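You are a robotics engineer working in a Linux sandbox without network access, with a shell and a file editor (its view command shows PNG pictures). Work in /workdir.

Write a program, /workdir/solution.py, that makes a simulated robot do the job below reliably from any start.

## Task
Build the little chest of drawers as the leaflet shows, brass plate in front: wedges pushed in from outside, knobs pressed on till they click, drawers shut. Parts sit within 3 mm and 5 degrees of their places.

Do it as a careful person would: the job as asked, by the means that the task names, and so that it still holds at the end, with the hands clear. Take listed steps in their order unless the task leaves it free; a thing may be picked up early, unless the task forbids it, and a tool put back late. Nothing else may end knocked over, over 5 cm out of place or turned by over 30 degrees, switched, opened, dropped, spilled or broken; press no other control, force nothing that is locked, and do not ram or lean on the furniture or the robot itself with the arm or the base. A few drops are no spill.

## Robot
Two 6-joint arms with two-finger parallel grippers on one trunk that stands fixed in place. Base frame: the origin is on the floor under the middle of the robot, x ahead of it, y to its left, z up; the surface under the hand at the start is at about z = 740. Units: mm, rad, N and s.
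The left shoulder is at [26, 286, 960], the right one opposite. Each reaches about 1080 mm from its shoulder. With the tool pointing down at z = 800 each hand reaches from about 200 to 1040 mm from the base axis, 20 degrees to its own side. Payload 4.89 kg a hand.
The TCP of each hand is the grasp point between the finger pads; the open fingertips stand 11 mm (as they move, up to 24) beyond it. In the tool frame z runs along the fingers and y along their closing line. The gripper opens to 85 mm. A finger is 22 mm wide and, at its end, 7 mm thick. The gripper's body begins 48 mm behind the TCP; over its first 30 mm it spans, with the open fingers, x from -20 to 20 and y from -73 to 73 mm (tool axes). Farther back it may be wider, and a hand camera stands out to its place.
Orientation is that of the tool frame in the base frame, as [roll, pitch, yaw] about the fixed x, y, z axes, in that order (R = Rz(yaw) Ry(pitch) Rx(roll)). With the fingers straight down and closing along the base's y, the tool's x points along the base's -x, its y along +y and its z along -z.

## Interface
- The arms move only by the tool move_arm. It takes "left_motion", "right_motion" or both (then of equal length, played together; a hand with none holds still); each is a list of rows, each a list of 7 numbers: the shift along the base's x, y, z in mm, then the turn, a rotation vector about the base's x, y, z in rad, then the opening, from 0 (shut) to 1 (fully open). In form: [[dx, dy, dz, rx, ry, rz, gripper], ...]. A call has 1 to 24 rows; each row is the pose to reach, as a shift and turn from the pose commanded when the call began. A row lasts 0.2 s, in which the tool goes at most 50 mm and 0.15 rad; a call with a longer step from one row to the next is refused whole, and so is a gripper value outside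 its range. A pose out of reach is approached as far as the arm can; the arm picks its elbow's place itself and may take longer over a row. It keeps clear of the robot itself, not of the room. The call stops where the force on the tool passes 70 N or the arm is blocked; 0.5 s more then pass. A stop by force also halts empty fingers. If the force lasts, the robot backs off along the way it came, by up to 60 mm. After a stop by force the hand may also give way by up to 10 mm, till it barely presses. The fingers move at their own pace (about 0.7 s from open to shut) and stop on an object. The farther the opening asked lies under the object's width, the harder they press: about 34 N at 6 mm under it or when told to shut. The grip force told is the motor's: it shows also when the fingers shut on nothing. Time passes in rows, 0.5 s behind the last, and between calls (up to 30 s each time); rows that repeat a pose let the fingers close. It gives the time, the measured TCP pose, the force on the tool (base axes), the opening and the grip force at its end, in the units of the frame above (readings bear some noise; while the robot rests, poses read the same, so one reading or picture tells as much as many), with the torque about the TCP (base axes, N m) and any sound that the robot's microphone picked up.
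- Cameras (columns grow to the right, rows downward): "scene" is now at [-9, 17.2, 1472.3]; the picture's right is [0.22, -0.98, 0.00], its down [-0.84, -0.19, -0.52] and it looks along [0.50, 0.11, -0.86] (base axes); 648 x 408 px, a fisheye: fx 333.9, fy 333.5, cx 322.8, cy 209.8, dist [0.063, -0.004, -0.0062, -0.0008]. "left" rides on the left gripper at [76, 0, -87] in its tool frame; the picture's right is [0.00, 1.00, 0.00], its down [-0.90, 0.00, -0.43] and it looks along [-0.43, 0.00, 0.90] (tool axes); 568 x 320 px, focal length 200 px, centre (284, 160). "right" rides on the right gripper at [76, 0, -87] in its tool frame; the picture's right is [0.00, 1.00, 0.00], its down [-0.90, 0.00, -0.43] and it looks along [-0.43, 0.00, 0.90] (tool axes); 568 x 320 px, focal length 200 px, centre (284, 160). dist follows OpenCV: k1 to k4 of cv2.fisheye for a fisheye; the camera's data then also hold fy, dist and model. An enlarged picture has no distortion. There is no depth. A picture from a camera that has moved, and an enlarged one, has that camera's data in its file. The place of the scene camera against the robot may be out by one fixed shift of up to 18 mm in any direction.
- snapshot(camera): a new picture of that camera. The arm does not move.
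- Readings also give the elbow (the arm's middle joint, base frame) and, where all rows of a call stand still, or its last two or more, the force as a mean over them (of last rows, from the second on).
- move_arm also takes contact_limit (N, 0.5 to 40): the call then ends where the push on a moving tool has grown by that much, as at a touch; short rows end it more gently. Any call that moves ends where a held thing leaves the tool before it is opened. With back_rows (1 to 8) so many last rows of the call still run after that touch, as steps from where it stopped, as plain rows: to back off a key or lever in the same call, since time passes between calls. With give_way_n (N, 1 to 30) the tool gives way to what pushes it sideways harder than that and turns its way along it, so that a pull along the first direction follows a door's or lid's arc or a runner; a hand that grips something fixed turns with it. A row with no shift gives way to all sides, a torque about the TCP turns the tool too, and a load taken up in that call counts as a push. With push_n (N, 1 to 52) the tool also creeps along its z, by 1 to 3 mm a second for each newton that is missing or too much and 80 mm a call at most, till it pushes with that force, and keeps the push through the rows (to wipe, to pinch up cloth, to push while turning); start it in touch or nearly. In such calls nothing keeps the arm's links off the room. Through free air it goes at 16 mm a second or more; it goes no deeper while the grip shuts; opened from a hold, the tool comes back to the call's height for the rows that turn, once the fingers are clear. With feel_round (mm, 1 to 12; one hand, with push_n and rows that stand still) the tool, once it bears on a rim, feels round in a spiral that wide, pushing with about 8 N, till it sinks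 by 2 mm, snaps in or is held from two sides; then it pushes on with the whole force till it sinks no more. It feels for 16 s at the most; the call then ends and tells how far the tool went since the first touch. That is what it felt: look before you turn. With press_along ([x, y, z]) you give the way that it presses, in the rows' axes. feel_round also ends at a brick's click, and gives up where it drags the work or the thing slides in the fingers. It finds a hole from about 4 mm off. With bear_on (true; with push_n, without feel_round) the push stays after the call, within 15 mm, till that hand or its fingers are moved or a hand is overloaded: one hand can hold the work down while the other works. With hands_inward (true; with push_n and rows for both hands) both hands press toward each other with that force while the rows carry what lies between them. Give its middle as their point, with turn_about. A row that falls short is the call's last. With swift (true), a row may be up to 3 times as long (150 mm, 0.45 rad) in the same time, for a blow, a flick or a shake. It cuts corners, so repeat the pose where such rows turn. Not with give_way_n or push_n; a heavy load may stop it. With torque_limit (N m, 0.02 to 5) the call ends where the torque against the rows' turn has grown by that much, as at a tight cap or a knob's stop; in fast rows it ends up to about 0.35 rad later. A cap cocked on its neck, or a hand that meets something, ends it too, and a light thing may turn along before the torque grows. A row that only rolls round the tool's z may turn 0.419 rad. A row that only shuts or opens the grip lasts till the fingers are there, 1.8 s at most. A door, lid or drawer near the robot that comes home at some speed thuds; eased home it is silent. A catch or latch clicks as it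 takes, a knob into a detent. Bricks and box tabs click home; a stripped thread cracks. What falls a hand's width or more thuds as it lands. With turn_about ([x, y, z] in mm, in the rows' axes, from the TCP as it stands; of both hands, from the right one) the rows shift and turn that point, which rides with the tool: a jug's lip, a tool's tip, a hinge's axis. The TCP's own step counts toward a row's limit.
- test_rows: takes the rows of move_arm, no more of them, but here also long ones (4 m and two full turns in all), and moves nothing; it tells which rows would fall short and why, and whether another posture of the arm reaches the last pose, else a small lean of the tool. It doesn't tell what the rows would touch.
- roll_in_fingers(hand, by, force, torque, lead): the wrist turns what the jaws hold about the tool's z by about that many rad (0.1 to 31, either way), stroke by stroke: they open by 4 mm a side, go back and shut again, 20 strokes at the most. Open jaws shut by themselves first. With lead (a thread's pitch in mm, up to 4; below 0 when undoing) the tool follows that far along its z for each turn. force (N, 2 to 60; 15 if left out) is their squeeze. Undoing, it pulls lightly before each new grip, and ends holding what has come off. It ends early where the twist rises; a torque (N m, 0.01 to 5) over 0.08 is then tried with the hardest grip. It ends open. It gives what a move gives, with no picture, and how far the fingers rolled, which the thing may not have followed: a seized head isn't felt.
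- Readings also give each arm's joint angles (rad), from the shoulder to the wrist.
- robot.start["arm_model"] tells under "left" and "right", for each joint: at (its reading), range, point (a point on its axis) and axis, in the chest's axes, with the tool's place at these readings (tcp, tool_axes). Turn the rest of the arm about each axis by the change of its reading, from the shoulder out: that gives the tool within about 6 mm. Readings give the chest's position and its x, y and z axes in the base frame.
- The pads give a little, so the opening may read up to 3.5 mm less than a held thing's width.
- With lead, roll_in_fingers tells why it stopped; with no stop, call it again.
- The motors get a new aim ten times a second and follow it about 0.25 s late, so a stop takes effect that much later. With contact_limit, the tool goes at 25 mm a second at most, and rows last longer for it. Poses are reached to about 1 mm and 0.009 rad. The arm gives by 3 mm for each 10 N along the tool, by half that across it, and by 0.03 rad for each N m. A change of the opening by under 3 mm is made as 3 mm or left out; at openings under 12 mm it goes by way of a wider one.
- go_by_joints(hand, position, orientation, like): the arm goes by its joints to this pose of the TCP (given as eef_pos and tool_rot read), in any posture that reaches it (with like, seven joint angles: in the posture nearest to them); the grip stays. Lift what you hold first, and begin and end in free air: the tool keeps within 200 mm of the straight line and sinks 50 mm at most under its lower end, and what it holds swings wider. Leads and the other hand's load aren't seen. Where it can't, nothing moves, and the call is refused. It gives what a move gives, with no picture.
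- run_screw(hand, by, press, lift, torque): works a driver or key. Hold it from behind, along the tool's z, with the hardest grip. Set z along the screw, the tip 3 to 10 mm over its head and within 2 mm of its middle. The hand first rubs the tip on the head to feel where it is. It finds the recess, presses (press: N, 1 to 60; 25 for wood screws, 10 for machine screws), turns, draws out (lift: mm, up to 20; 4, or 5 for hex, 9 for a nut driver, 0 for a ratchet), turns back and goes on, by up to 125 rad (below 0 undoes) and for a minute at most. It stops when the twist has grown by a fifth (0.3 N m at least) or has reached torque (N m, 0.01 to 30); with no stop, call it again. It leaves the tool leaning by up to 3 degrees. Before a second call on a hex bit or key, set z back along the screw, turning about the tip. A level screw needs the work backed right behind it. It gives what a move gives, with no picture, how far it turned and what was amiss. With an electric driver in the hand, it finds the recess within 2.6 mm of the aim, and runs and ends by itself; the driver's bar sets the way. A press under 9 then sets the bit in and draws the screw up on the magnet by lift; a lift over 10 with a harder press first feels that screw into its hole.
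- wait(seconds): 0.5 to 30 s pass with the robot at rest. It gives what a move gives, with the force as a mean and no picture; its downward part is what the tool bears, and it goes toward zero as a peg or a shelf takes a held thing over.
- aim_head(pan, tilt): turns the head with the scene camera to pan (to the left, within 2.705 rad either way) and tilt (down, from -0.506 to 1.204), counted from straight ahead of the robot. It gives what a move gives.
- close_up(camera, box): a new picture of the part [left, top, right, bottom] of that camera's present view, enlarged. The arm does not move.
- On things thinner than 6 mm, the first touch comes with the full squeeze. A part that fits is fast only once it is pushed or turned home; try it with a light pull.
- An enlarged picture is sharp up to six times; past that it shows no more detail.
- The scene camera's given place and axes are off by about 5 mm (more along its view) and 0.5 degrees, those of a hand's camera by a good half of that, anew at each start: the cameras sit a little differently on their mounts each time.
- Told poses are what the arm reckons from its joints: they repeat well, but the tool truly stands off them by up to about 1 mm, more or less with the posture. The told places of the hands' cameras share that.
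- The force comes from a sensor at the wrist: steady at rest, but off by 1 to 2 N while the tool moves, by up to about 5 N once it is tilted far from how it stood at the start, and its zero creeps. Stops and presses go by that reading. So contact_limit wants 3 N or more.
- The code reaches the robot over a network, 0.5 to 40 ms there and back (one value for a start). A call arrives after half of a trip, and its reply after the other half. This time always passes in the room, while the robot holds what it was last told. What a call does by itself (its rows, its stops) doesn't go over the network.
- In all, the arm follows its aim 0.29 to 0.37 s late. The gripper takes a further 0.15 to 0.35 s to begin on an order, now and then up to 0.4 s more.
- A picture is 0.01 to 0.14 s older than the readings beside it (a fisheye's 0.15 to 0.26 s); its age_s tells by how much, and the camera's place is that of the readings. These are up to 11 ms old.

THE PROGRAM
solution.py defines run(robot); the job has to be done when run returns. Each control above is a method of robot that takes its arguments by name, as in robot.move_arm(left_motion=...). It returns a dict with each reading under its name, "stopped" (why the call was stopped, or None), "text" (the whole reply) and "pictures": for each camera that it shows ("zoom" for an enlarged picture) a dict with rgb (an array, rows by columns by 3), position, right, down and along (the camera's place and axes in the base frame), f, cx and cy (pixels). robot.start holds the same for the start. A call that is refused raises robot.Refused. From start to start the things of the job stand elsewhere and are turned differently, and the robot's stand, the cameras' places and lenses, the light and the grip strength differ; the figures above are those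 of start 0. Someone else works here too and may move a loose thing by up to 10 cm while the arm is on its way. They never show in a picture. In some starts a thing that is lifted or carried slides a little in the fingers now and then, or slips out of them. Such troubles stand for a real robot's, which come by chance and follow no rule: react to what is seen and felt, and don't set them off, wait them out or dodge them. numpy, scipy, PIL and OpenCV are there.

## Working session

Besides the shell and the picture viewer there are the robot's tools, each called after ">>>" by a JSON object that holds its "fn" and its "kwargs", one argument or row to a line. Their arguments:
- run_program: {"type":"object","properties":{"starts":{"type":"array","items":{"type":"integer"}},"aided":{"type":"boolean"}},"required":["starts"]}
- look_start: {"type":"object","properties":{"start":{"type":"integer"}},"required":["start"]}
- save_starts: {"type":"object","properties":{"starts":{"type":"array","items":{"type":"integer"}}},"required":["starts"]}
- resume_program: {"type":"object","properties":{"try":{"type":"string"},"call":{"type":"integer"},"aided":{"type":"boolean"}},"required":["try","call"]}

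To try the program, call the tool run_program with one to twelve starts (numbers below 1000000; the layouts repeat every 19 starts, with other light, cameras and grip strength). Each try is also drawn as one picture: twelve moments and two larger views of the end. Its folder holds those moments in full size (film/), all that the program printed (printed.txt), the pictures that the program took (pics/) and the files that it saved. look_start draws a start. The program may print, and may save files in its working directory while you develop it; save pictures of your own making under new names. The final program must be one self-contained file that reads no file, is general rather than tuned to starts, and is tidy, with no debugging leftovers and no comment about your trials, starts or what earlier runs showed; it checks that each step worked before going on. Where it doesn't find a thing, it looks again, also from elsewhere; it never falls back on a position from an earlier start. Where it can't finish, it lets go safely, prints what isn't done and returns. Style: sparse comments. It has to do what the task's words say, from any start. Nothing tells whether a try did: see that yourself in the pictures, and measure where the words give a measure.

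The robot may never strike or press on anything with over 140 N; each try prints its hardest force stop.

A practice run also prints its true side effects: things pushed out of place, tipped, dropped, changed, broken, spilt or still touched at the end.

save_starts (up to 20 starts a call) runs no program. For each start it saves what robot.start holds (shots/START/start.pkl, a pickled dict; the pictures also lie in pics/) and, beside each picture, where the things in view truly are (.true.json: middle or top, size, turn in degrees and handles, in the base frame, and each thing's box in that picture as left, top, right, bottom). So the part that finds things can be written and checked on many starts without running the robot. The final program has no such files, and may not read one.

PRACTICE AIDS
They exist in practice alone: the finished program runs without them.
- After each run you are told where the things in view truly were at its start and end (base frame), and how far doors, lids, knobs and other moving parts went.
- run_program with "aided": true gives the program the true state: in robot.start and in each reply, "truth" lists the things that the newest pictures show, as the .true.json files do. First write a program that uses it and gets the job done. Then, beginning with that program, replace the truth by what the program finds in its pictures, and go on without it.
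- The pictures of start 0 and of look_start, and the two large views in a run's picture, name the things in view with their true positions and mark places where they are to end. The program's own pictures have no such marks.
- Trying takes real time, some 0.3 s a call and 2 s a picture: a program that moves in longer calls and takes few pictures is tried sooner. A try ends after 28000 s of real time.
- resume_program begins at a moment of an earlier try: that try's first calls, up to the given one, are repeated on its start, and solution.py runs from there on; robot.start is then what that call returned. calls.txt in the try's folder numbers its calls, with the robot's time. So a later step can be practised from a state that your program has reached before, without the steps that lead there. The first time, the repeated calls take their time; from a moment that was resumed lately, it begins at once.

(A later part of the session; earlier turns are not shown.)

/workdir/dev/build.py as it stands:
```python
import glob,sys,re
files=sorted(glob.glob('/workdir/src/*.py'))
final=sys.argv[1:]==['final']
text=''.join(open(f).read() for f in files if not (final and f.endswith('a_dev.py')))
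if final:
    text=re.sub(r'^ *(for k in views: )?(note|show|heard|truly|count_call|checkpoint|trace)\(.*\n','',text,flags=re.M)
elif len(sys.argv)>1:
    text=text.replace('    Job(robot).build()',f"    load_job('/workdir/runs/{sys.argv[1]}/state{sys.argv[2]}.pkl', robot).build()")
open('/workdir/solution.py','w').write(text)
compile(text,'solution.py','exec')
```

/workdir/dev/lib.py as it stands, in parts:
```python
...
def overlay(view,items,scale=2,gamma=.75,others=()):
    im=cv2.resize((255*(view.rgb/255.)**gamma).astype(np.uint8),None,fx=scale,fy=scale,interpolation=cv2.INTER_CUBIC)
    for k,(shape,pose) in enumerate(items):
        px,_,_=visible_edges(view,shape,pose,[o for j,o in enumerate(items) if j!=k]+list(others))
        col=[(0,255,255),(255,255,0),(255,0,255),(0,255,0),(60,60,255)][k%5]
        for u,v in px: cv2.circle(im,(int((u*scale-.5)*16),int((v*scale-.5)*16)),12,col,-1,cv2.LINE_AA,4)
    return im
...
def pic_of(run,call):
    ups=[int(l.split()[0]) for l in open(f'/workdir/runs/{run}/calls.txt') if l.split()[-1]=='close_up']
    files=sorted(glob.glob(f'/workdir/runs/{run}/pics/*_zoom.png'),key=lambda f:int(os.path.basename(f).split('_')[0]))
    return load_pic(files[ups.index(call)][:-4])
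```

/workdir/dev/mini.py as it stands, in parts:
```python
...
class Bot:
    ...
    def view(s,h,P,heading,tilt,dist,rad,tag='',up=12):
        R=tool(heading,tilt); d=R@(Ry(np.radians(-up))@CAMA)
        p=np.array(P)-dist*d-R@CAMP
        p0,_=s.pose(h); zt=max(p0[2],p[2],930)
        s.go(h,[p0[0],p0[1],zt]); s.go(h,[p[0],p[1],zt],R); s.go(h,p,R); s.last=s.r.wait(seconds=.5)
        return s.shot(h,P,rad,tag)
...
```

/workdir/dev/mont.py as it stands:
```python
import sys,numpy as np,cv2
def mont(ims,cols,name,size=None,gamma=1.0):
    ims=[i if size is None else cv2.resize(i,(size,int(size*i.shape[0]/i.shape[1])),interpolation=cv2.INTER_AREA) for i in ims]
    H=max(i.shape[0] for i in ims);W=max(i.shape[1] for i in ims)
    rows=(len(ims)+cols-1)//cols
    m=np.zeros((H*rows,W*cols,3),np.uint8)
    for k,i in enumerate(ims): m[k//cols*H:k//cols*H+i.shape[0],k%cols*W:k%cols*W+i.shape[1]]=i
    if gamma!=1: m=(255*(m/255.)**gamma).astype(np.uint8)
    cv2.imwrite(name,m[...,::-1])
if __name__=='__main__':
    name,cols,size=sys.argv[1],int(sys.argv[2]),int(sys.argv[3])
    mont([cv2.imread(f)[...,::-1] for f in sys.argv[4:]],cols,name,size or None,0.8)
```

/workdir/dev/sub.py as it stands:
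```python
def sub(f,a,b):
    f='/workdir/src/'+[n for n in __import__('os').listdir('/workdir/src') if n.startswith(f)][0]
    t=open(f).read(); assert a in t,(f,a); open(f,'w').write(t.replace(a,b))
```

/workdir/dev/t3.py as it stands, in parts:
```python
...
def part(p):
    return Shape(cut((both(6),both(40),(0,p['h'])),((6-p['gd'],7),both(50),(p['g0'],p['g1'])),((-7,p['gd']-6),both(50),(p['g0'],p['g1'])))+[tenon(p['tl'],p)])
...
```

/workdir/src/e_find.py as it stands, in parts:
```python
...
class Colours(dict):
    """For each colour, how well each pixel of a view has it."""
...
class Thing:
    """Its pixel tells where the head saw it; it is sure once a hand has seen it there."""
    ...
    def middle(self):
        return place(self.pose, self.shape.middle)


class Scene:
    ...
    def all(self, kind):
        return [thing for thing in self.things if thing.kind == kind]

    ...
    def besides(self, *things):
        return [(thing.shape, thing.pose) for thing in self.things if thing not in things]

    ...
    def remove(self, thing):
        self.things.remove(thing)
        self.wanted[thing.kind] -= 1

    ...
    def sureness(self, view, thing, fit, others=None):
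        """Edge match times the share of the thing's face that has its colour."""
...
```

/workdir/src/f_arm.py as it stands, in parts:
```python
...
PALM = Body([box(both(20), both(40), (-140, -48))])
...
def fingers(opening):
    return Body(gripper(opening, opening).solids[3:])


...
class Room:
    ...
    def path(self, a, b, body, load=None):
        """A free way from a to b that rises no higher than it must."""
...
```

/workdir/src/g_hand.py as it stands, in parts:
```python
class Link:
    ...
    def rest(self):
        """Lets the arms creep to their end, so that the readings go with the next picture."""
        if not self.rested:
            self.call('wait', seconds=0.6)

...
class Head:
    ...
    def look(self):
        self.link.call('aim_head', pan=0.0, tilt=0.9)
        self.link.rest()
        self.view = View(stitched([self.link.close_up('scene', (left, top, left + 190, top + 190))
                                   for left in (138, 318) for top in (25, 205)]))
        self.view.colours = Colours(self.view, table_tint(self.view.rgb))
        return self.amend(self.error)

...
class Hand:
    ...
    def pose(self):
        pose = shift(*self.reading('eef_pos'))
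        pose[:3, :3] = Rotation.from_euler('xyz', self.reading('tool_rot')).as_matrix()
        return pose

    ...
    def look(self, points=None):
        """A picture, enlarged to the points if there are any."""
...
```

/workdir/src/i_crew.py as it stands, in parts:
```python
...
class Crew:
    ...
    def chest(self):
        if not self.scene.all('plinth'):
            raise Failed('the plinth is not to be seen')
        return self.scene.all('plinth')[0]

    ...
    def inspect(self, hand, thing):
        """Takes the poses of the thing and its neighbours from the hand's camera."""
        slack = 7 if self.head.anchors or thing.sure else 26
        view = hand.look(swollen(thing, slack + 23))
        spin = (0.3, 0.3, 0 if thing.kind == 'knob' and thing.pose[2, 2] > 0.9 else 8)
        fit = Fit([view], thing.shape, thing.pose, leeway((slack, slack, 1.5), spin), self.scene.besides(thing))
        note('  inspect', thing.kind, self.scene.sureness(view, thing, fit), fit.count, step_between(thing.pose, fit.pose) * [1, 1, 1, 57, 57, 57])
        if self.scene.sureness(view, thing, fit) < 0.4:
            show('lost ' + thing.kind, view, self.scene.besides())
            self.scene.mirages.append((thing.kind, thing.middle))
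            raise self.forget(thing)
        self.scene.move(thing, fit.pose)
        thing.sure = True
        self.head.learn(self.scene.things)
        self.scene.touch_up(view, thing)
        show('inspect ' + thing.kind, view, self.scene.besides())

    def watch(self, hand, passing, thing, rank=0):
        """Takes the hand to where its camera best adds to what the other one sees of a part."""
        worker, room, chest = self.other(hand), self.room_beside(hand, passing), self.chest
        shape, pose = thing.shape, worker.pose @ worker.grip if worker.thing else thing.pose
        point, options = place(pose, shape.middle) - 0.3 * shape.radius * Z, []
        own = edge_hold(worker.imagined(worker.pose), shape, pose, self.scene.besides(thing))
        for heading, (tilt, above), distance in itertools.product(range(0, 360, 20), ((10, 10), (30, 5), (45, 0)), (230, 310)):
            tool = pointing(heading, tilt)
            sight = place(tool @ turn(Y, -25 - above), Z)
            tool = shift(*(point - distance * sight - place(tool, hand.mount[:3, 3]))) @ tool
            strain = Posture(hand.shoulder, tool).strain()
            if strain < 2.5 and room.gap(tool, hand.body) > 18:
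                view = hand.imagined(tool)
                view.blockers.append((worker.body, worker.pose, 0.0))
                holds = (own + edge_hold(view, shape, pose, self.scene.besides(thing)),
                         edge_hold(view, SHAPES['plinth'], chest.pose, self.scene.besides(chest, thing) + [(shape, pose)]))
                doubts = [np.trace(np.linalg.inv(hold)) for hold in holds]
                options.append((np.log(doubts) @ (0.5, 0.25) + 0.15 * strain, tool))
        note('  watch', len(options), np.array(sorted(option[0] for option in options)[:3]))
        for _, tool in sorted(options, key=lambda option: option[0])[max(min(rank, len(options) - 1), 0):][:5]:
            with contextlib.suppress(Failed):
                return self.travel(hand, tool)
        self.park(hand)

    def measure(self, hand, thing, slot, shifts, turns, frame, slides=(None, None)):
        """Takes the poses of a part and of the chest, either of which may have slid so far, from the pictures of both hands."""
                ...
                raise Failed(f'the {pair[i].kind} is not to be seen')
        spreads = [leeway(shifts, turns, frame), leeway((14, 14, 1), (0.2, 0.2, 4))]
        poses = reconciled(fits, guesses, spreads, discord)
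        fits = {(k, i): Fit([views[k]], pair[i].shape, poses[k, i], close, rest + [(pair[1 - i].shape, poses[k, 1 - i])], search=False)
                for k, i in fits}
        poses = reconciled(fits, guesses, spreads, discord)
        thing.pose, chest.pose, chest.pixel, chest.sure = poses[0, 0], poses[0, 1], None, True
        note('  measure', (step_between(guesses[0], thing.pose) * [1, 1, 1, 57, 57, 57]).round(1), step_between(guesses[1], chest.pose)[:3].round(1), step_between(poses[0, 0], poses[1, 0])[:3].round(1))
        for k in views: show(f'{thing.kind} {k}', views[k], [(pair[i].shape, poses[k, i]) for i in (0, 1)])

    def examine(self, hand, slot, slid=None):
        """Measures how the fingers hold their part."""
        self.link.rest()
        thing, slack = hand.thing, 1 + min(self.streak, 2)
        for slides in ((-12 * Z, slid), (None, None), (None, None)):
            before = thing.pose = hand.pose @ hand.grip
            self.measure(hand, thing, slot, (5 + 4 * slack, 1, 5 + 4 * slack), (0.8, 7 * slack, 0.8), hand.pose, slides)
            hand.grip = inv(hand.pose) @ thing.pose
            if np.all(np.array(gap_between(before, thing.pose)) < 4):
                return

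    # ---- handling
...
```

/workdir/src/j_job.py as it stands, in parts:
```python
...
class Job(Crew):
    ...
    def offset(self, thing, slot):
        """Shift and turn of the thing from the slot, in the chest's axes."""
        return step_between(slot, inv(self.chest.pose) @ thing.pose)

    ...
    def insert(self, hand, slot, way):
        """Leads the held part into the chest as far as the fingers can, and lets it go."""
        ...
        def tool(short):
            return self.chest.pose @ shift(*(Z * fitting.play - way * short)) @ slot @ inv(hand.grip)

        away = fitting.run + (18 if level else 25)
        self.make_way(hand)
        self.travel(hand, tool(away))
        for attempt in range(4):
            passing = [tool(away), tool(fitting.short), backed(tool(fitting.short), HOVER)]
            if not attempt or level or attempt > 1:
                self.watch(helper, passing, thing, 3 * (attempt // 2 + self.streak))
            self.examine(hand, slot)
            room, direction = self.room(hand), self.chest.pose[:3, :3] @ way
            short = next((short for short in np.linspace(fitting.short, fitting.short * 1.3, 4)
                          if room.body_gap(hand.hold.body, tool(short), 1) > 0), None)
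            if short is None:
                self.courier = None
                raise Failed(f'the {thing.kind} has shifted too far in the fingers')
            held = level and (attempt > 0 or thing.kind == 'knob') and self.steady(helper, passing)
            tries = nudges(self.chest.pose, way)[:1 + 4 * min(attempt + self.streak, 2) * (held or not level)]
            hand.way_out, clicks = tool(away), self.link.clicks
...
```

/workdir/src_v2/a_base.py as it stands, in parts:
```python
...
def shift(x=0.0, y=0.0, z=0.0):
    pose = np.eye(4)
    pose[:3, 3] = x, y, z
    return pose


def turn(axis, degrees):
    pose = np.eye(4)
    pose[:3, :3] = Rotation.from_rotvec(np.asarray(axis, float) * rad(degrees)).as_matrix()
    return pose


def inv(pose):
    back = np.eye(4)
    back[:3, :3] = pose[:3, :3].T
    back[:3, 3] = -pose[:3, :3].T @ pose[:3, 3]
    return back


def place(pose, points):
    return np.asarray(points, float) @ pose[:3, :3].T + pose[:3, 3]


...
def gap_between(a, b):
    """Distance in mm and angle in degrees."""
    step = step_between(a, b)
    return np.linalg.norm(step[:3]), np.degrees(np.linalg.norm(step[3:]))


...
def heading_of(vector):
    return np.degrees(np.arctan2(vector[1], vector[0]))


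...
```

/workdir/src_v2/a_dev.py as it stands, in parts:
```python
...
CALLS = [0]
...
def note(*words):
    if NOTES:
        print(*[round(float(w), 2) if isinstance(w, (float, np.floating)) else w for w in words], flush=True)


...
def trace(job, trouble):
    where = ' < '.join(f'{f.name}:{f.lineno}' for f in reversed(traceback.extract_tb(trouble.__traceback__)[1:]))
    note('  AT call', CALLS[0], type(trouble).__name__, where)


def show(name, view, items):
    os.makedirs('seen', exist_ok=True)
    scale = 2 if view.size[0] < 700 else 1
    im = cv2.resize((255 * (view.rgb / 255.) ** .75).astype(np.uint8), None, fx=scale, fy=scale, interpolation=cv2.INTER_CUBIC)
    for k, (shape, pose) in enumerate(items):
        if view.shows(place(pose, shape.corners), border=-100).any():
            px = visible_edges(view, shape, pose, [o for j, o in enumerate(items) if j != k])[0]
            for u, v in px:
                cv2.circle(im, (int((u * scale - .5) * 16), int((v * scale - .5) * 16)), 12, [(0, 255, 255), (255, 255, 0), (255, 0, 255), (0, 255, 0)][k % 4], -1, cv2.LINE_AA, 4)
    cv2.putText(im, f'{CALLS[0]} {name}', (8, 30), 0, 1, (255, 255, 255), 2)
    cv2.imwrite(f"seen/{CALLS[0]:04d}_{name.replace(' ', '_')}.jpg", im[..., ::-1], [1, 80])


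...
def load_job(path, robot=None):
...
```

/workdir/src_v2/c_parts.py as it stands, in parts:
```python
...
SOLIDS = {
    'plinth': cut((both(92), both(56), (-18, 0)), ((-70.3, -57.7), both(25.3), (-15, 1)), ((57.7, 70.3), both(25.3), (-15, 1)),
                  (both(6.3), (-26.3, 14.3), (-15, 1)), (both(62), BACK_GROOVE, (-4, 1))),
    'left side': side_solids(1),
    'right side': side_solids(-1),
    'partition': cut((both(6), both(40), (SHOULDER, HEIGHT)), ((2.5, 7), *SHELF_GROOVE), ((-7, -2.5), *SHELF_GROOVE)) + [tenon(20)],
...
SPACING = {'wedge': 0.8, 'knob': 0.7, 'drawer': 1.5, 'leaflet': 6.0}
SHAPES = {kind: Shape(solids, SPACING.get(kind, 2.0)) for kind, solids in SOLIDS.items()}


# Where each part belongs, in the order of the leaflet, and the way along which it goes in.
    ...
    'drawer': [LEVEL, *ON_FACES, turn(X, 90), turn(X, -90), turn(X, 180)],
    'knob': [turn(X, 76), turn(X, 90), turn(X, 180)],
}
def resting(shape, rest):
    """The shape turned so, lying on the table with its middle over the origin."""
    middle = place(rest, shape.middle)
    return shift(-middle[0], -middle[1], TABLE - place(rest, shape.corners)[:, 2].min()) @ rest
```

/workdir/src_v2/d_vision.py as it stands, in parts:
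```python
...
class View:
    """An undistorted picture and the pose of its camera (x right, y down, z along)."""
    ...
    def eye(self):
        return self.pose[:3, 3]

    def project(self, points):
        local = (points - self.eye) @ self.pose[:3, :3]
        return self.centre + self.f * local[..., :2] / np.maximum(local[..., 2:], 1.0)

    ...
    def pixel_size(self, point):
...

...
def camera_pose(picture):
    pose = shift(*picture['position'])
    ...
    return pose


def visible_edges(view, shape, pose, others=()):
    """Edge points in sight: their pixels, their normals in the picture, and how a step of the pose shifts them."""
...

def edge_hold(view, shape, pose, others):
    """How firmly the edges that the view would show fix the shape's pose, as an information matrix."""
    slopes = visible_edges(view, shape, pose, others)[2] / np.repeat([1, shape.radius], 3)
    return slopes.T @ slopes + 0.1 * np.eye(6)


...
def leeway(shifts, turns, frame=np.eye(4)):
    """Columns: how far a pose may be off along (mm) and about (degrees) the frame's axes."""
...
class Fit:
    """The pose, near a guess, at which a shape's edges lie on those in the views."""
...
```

View /workdir/pics/m.png

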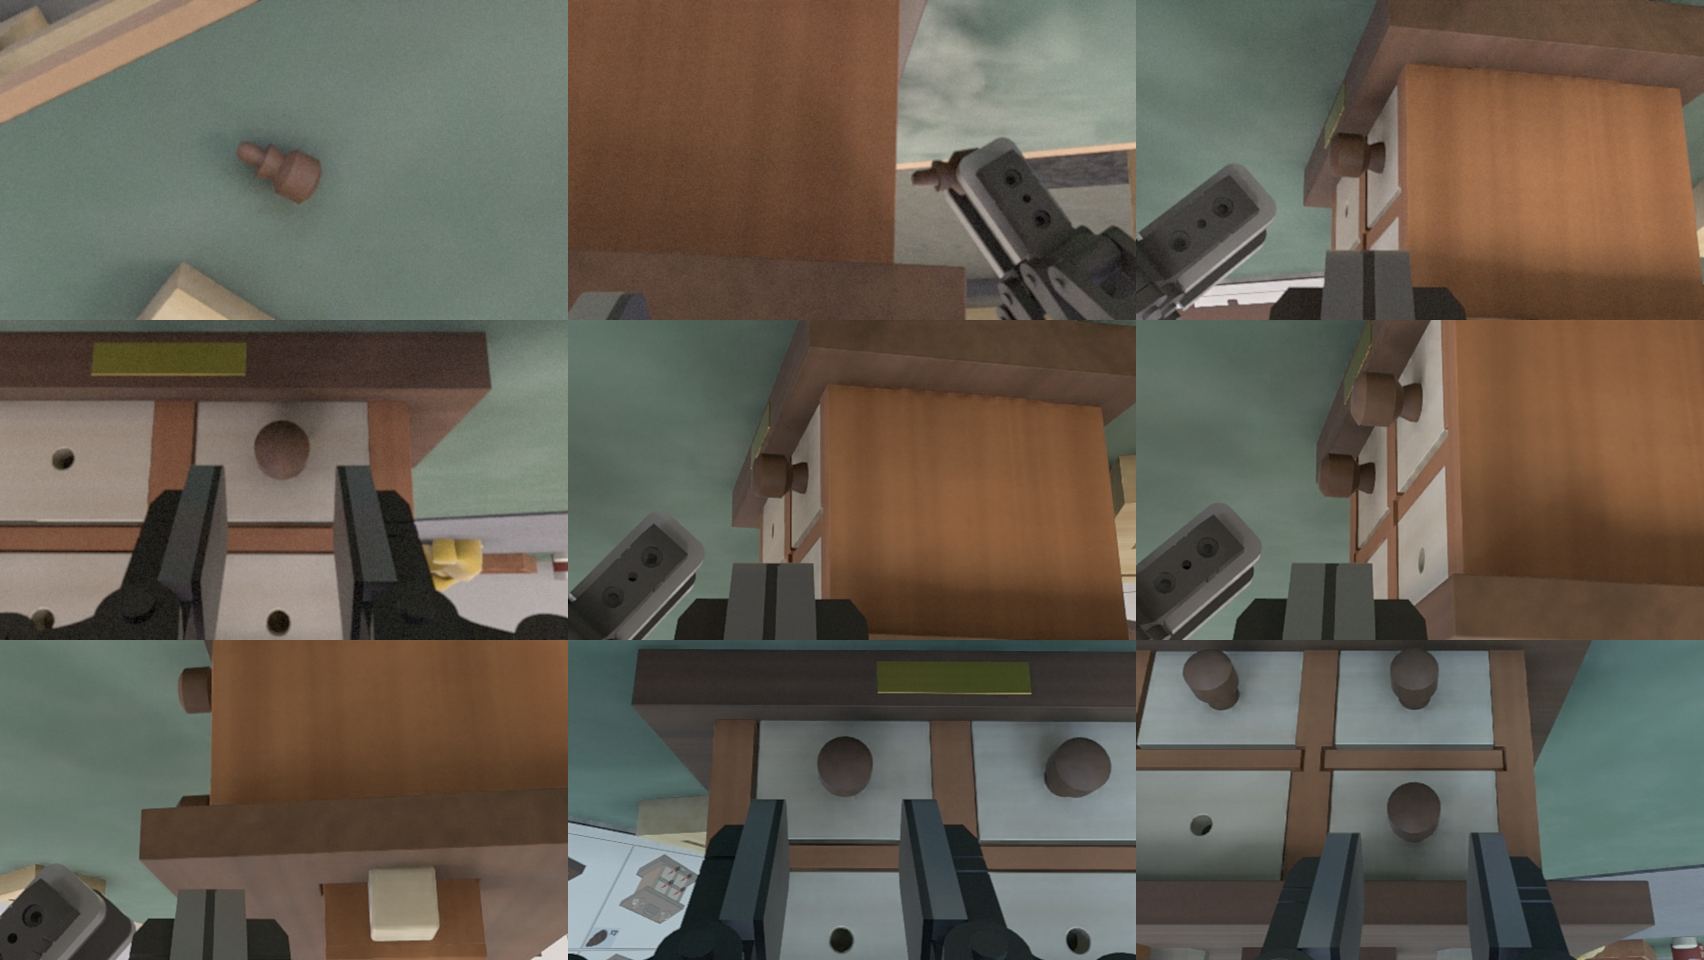

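```bash
cd /workdir && cat > dev/t25.py <<'E'
import sys; sys.path.insert(0,'dev')
from lib import *
job=load_job('runs/018_start35/state690.pkl')
def view_of(run,call,hand,width):
    p=pic_of(run,call); v=View(p,hand.lens); v.colours=Colours(v,hand.tint); tool=v.told@inv(hand.mount)
    v.blockers=[(fingers(width),tool,.3),(PALM,tool,0.)]; return v
L,R=job.hands
k=[t for t in job.scene.all('knob') if t.pose[2,2]<.9][0]
k0=[t for t in load_job('runs/018_start35/state501.pkl').scene.all('knob') if t.pose[2,2]<.9][0]
print(k.pose,k0.pose)
sh=SHAPES['knob']; soft0=sh.soft.copy(); ims=[]
for call,hand,w,kk in ((669,R,23,k),(694,R,23,k),(732,L,23,k),(522,L,23,k0),(677,R,23,k),(680,R,23,k)):
    v=view_of('018_start35',call,hand,w)
    for soft in (0,1):
        sh.soft=soft0|bool(soft); out=[]
        for pitch in (76,83,90):
            h=heading_of(kk.pose[:3,2])+90
            g=shift(*kk.middle[:2])@turn(Z,h)@resting(sh,turn(X,pitch))
            f=Fit([v],sh,g,leeway((5,5,1),(.3,.3,15)))
            out.append((job.scene.sureness(v,Thing('knob',g),f,[]),f.count,f.pose))
        print(call,soft,[(round(a,2),b,round(p[2,3],1),round(heading_of(p[:3,2]))) for a,b,p in out])
        best=max(out,key=lambda o:o[0])[2]; c=v.project(place(best,sh.middle)).astype(int); r=int(20/v.pixel_size(k.middle))
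        im=overlay(v,[(sh,best)],8)[max(c[1]-r,0)*8:(c[1]+r)*8,(c[0]-r)*8:(c[0]+r)*8]
        if soft: ims.append(im)
mont(ims,3,'pics/m.png',600)
E
python3 dev/t25.py
```

```text
[[  -0.99   -0.      0.11  544.63]
 [   0.11   -0.      0.99 -242.48]
 [   0.      1.      0.    747.21]
 [   0.      0.      0.      1.  ]] [[  -1.     -0.01    0.03  546.  ]
 [   0.03   -0.24    0.97 -228.44]
 [   0.      0.97    0.24  745.08]
 [   0.      0.      0.      1.  ]]
669 0 [(np.float64(0.36), 195, np.float64(745.2), 88), (np.float64(0.5), 217, np.float64(746.5), 85), (np.float64(0.53), 256, np.float64(747.2), 83)]
669 1 [(np.float64(0.58), 129, np.float64(745.3), 88), (np.float64(0.56), 150, np.float64(746.4), 85), (np.float64(0.58), 168, np.float64(747.2), 83)]
694 0 [(np.float64(0.45), 129, np.float64(745.3), 83), (np.float64(0.5), 139, np.float64(746.2), 83), (np.float64(0.68), 151, np.float64(747.1), 83)]
694 1 [(np.float64(0.53), 97, np.float64(745.4), 82), (np.float64(0.57), 108, np.float64(746.3), 82), (np.float64(0.71), 120, np.float64(746.9), 83)]
732 0 [(np.float64(0.4), 92, np.float64(745.3), 82), (np.float64(0.51), 124, np.float64(746.4), 84), (np.float64(0.76), 134, np.float64(748.1), 83)]
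732 1 [(np.float64(0.51), 64, np.float64(745.3), 82), (np.float64(0.57), 92, np.float64(746.5), 83), (np.float64(0.73), 102, np.float64(747.8), 83)]
522 0 [(np.float64(0.41), 142, np.float64(745.4), 86), (np.float64(0.45), 161, np.float64(746.5), 84), (np.float64(0.67), 171, np.float64(747.6), 83)]
522 1 [(np.float64(0.47), 111, np.float64(745.5), 83), (np.float64(0.51), 128, np.float64(746.6), 83), (np.float64(0.69), 138, np.float64(747.4), 83)]
677 0 [(np.float64(0.52), 196, np.float64(745.4), 90), (np.float64(0.57), 233, np.float64(746.4), 87), (np.float64(0.59), 255, np.float64(747.5), 87)]
677 1 [(np.float64(0.62), 129, np.float64(745.3), 92), (np.float64(0.6), 155, np.float64(746.4), 87), (np.float64(0.61), 168, np.float64(747.5), 87)]
680 0 [(np.float64(0.54), 212, np.float64(745.4), 85), (np.float64(0.6), 218, np.float64(746.4), 84), (np.float64(0.62), 223, np.float64(747.5), 83)]
680 1 [(np.float64(0.7), 143, np.float64(745.4), 85), (np.float64(0.72), 152, np.float64(746.4), 84), (np.float64(0.71), 145, np.float64(747.4), 83)]
```

View /workdir/pics/m.png

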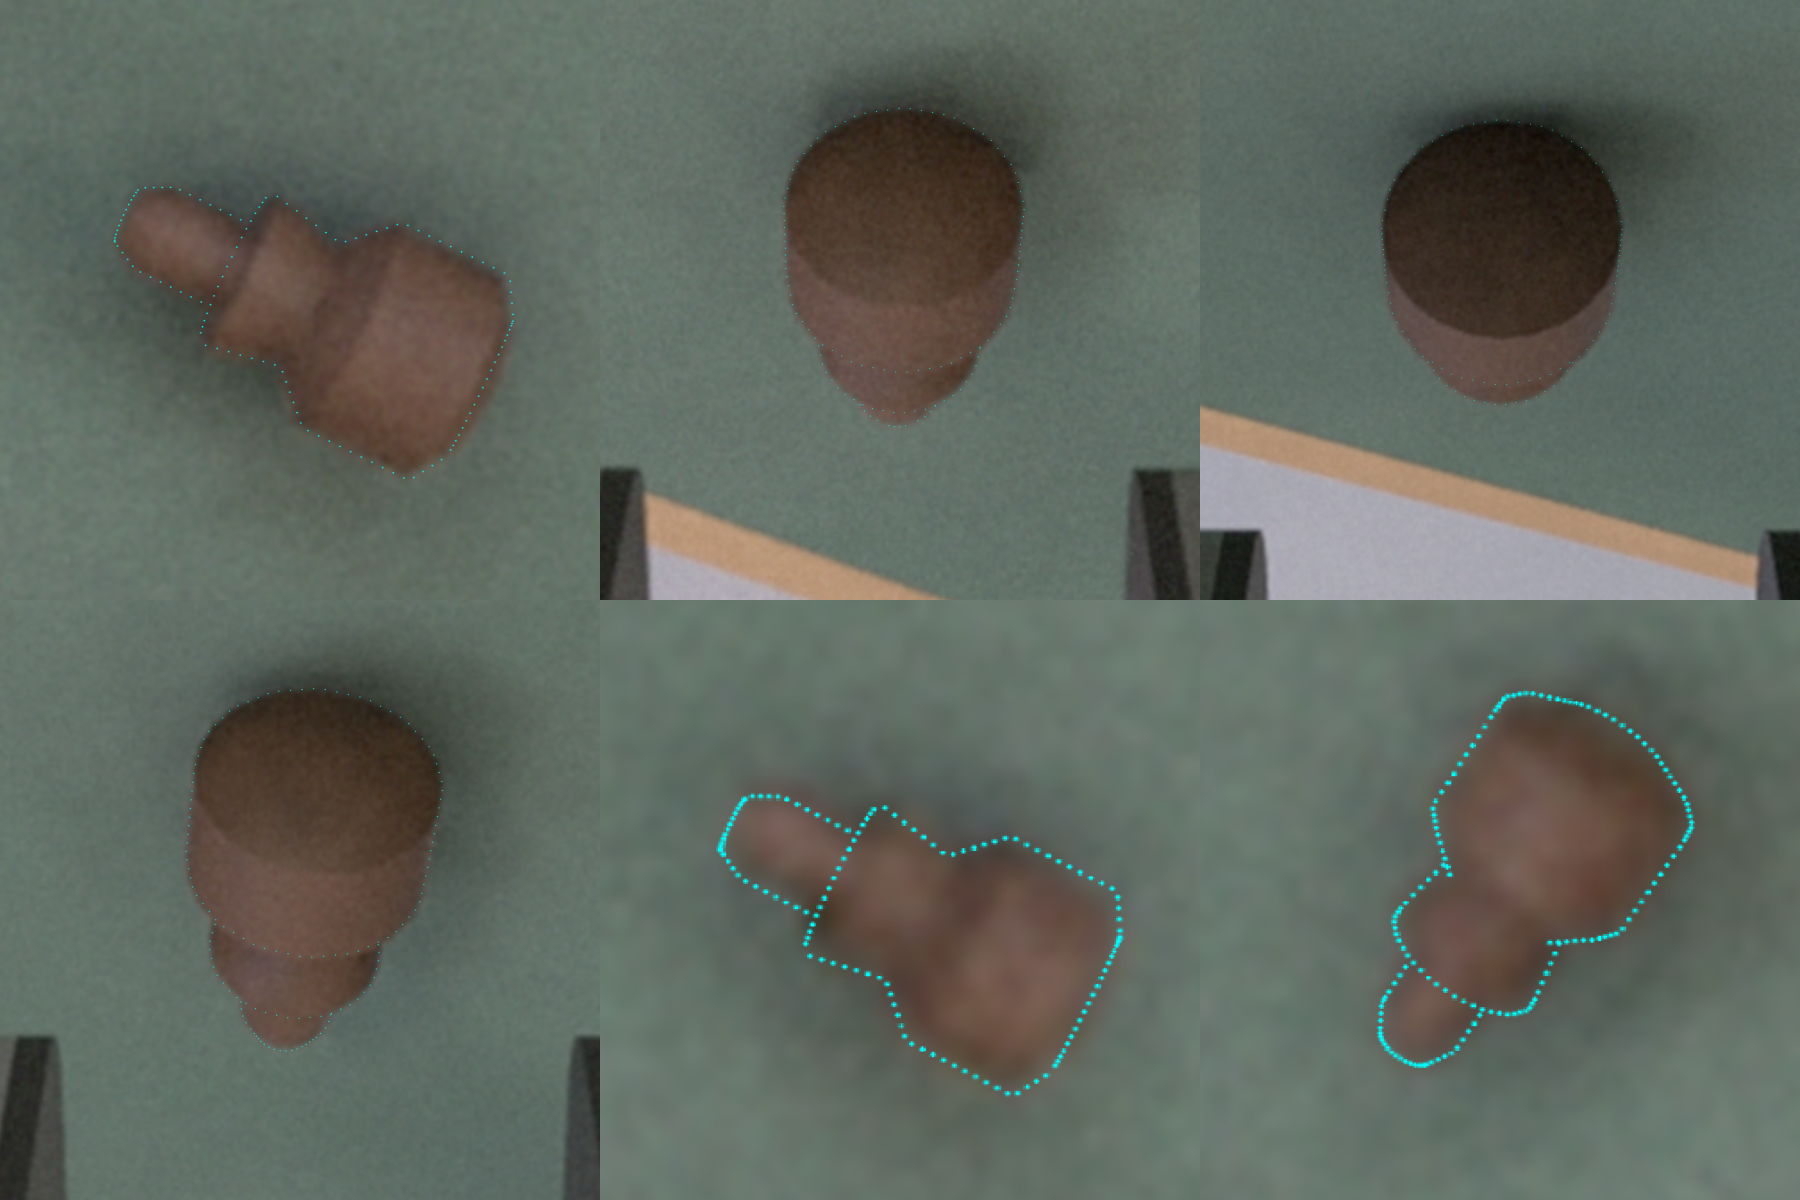

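```bash
cd /workdir && cat > /tmp/ed3.py <<'E'
import sys; sys.path.insert(0,'dev')
from sub import sub
sub('c_', "'knob': [turn(X, 76), turn(X, 90), turn(X, 180)],", "'knob': [turn(X, 90), turn(X, 180)],")
sub('c_', """for kind, solids in SOLIDS.items()}

""", """for kind, solids in SOLIDS.items()}
SHAPES['knob'].soft |= SHAPES['knob'].points[:, 2] < 16  # its lower ridges show only as outline
""")
sub('i_', """            self.scene.mirages.append((thing.kind, thing.middle))
""", """            self.scene.mirages += [] if thing.sure else [(thing.kind, thing.middle)]
""")
sub('d_', """def edge_hold(view, shape, pose, others):
    \"\"\"How firmly the edges that the view would show fix the shape's pose, as an information matrix.\"\"\"
    slopes = visible_edges(view, shape, pose, others)[2] / np.repeat([1, shape.radius], 3)
    return slopes.T @ slopes + 0.1 * np.eye(6)
""", """def edge_slopes(view, shape, pose, others):
    \"\"\"How the edge points that the view would show shift with the shape's pose, turns counted at its radius.\"\"\"
    return visible_edges(view, shape, pose, others)[2] / np.repeat([1, shape.radius], 3)


def doubt_left(slopes):
    return np.trace(np.linalg.inv(slopes.T @ slopes + 0.1 * np.eye(6)))
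""")
sub('i_', """        own = edge_hold(worker""", """        own = edge_slopes(worker""")
sub('i_', """                holds = (own + edge_hold(view, shape, pose, self.scene.besides(thing)),
                         edge_hold(view, SHAPES['plinth'], chest.pose, self.scene.besides(chest, thing) + [(shape, pose)]))
                doubts = [np.trace(np.linalg.inv(hold)) for hold in holds]
                options.append((np.log(doubts) @ (0.5, 0.25) + 0.15 * strain, tool))
        note('  watch', len(options), np.array(sorted(option[0] for option in options)[:3]))
        for _, tool in sorted(options, key=lambda option: option[0])[max(min(rank, len(options) - 1), 0):][:5]:
            with""", """                part = edge_slopes(view, shape, pose, self.scene.besides(thing))
                base = edge_slopes(view, SHAPES['plinth'], chest.pose, self.scene.besides(chest, thing) + [(shape, pose)])
                if len(part) >= 35:
                    options.append((np.log([doubt_left(np.vstack([own, part])), doubt_left(base)]) @ (0.5, 0.25) + 0.15 * strain, tool))
        note('  watch', len(options), np.array(sorted(option[0] for option in options)[:3]))
        tools = [tool for _, tool in sorted(options, key=lambda option: option[0])[:7]]
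        for tool in np.roll(tools, -rank, axis=0):
            with""")
sub('i_', """        \"\"\"Takes the poses of a part and of the chest, either of which may have slid so far, from the pictures of both hands.\"\"\"""",
"""        \"\"\"Takes the poses of a part and of the chest, either of which may have slid so far, from the hands' pictures.

        Tells whether the other hand saw the part.\"\"\"""")
sub('i_', """for i in (0, 1)])

    def examine""", """for i in (0, 1)])
        return (1, 0) in fits

    def examine""")
sub('i_', """        \"\"\"Measures how the fingers hold their part.\"\"\"
        self.link.rest()
        thing, slack = hand.thing, 1 + min(self.streak, 2)
        for slides in ((-12 * Z, slid), (None, None), (None, None)):
            before = thing.pose = hand.pose @ hand.grip
            self.measure(hand, thing, slot, (5 + 4 * slack, 1, 5 + 4 * slack), (0.8, 7 * slack, 0.8), hand.pose, slides)
            hand.grip = inv(hand.pose) @ thing.pose
            if np.all(np.array(gap_between(before, thing.pose)) < 4):
                return
""", """        \"\"\"Measures how the fingers hold their part; tells whether the other hand saw it.\"\"\"
        self.link.rest()
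        thing, slack = hand.thing, 1 + min(self.streak, 2)
        swing = 7 * slack + 8 * (thing.shape.radius < 30)
        for slides in ((-12 * Z, slid), (None, None), (None, None)):
            before = thing.pose = hand.pose @ hand.grip
            seen = self.measure(hand, thing, slot, (5 + 4 * slack, 1, 5 + 4 * slack), (0.8, swing, 0.8), hand.pose, slides)
            # The hand's own camera alone cannot tell how far off a knob is.
            if not seen and thing.kind == 'knob':
                thing.pose = before
            hand.grip = inv(hand.pose) @ thing.pose
            if np.all(np.array(gap_between(before, thing.pose)) < 4):
                break
        return seen
""")
sub('j_', """            if not attempt or level or attempt > 1:
                self.watch(helper, passing, thing, 3 * (attempt // 2 + self.streak))
            self.examine(hand, slot)
""", """            for rank in range(0, 6, 2):
                if attempt != 1 or level or rank:
                    self.watch(helper, passing, thing, rank + 3 * (attempt // 2) + self.streak)
                if self.examine(hand, slot):
                    break
""")
sub('a_dev', """    cv2.putText(im,""", """    with open(f"seen/{CALLS[0]:04d}_{name.replace(' ', '_')}.pkl", 'wb') as file:
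        pickle.dump((view.pose, [pose for _, pose in items]), file)
    cv2.putText(im,""")
E
python3 /tmp/ed3.py && python3 dev/build.py && cat > dev/replay.py <<'E'
import sys; sys.path.insert(0,'dev')
from lib import *
import lib
def stage(job,run,calls,widths):
    """calls: {hand: call}; makes look() return the stored pictures"""
    for hand,call in calls.items():
        p=pic_of(run,call); tool=camera_pose(p)@inv(hand.mount)
        job.link.readings[hand.name+'_eef_pos']=tool[:3,3].tolist(); job.link.readings[hand.name+'_tool_rot']=Rotation.from_matrix(tool[:3,:3]).as_euler('xyz').tolist()
        job.link.readings[hand.name+'_grip_width']=widths[hand]; hand.opening=widths[hand]; hand.aim=hand.pose
    pics={h.name:pic_of(run,c) for h,c in calls.items()}
    job.link.close_up=lambda cam,box:pics[cam]; job.link.rested=True
IMS=[]
lib.show=lambda name,view,items:IMS.append(overlay(view,items,2))
E
cat > dev/t26.py <<'E'
from replay import *
run='018_start35'
job=load_job(f'runs/{run}/state501.pkl'); L,R=job.hands
kind,slot,way=job.steps[0]
th=[t for t in job.scene.all('knob') if t.pose[2,2]<.9][0]; job.scene.remove(th)
for a,b in ((534,535),(546,547)):
    stage(job,run,{L:a,R:b},{L:14.9,R:0})
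    L.thing=th; L.grip=inv(L.pose)@job.chest.pose@shift(*-way*26)@slot
    print(job.examine(L,slot), job.offset(th,slot)*[1,1,1,57,57,57])
mont(IMS,4,'pics/m.png',500)
E
python3 dev/t26.py
```

```text
   fit plinth 1 58 0.68
   fit plinth 0 263 0.63
   fit knob 1 112 0.42
   fit knob 0 96 0.57
  measure [-1.9 -1.   1.8 -0.6  1.8  0. ] [1.6 0.9 0. ] [-0.2 -0.6 -0.6]
False [ -0.39 -27.47   0.06   0.     0.17  -0.61]
   fit plinth 1 669 0.58
   fit plinth 0 275 0.66
   fit knob 1 60 0.12
   fit knob 0 68 0.7
  measure [-7.4 -1.5 -1.  -4.3 11.9 -0.2] [0.5 0.6 0. ] [ 0.2 -1.3 -1.1]
False [  0.87 -26.85   0.04   0.03   0.2    0.32]
```

View /workdir/pics/m.png

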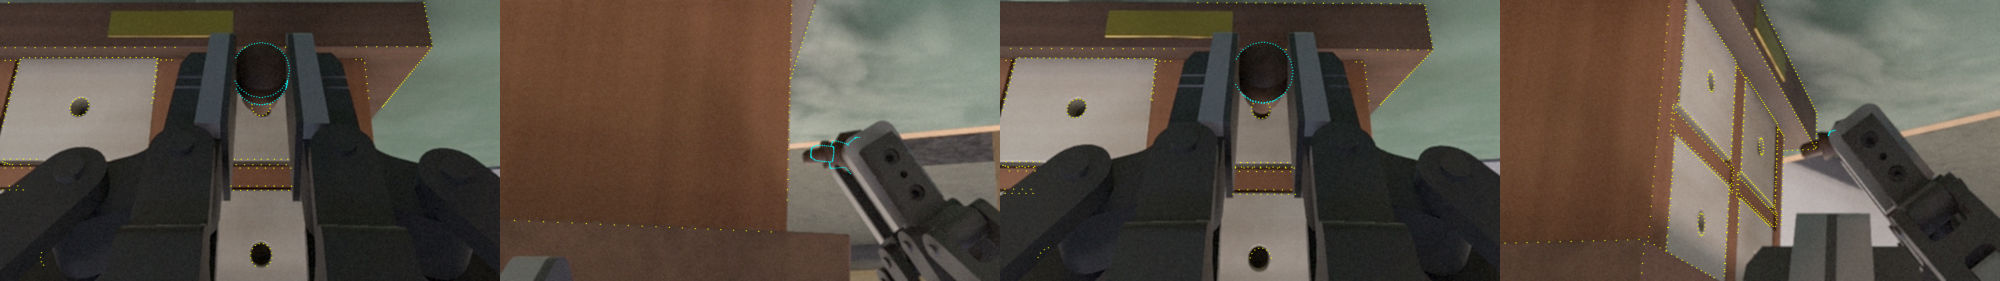

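```bash
cd /workdir; ls; wc -l src/*; ls runs | tail -8; nproc; free -g
```

```text
data
dev
pics
runs
shots
solution.py
src
src_v1
src_v2
start0
    87 src/a_base.py
   101 src/a_dev.py
   138 src/b_shapes.py
    81 src/c_parts.py
   219 src/d_vision.py
   282 src/e_find.py
   166 src/f_arm.py
   198 src/g_hand.py
   168 src/h_grasp.py
   455 src/i_crew.py
   266 src/j_job.py
  2161 total
013_start13
014_start13
015_start13
016_start13
017_start10
017_start8
018_start32
018_start35
2
               total        used        free      shared  buff/cache   available
Mem:               3           0           3           0           0           3
Swap:              0           0           0
```

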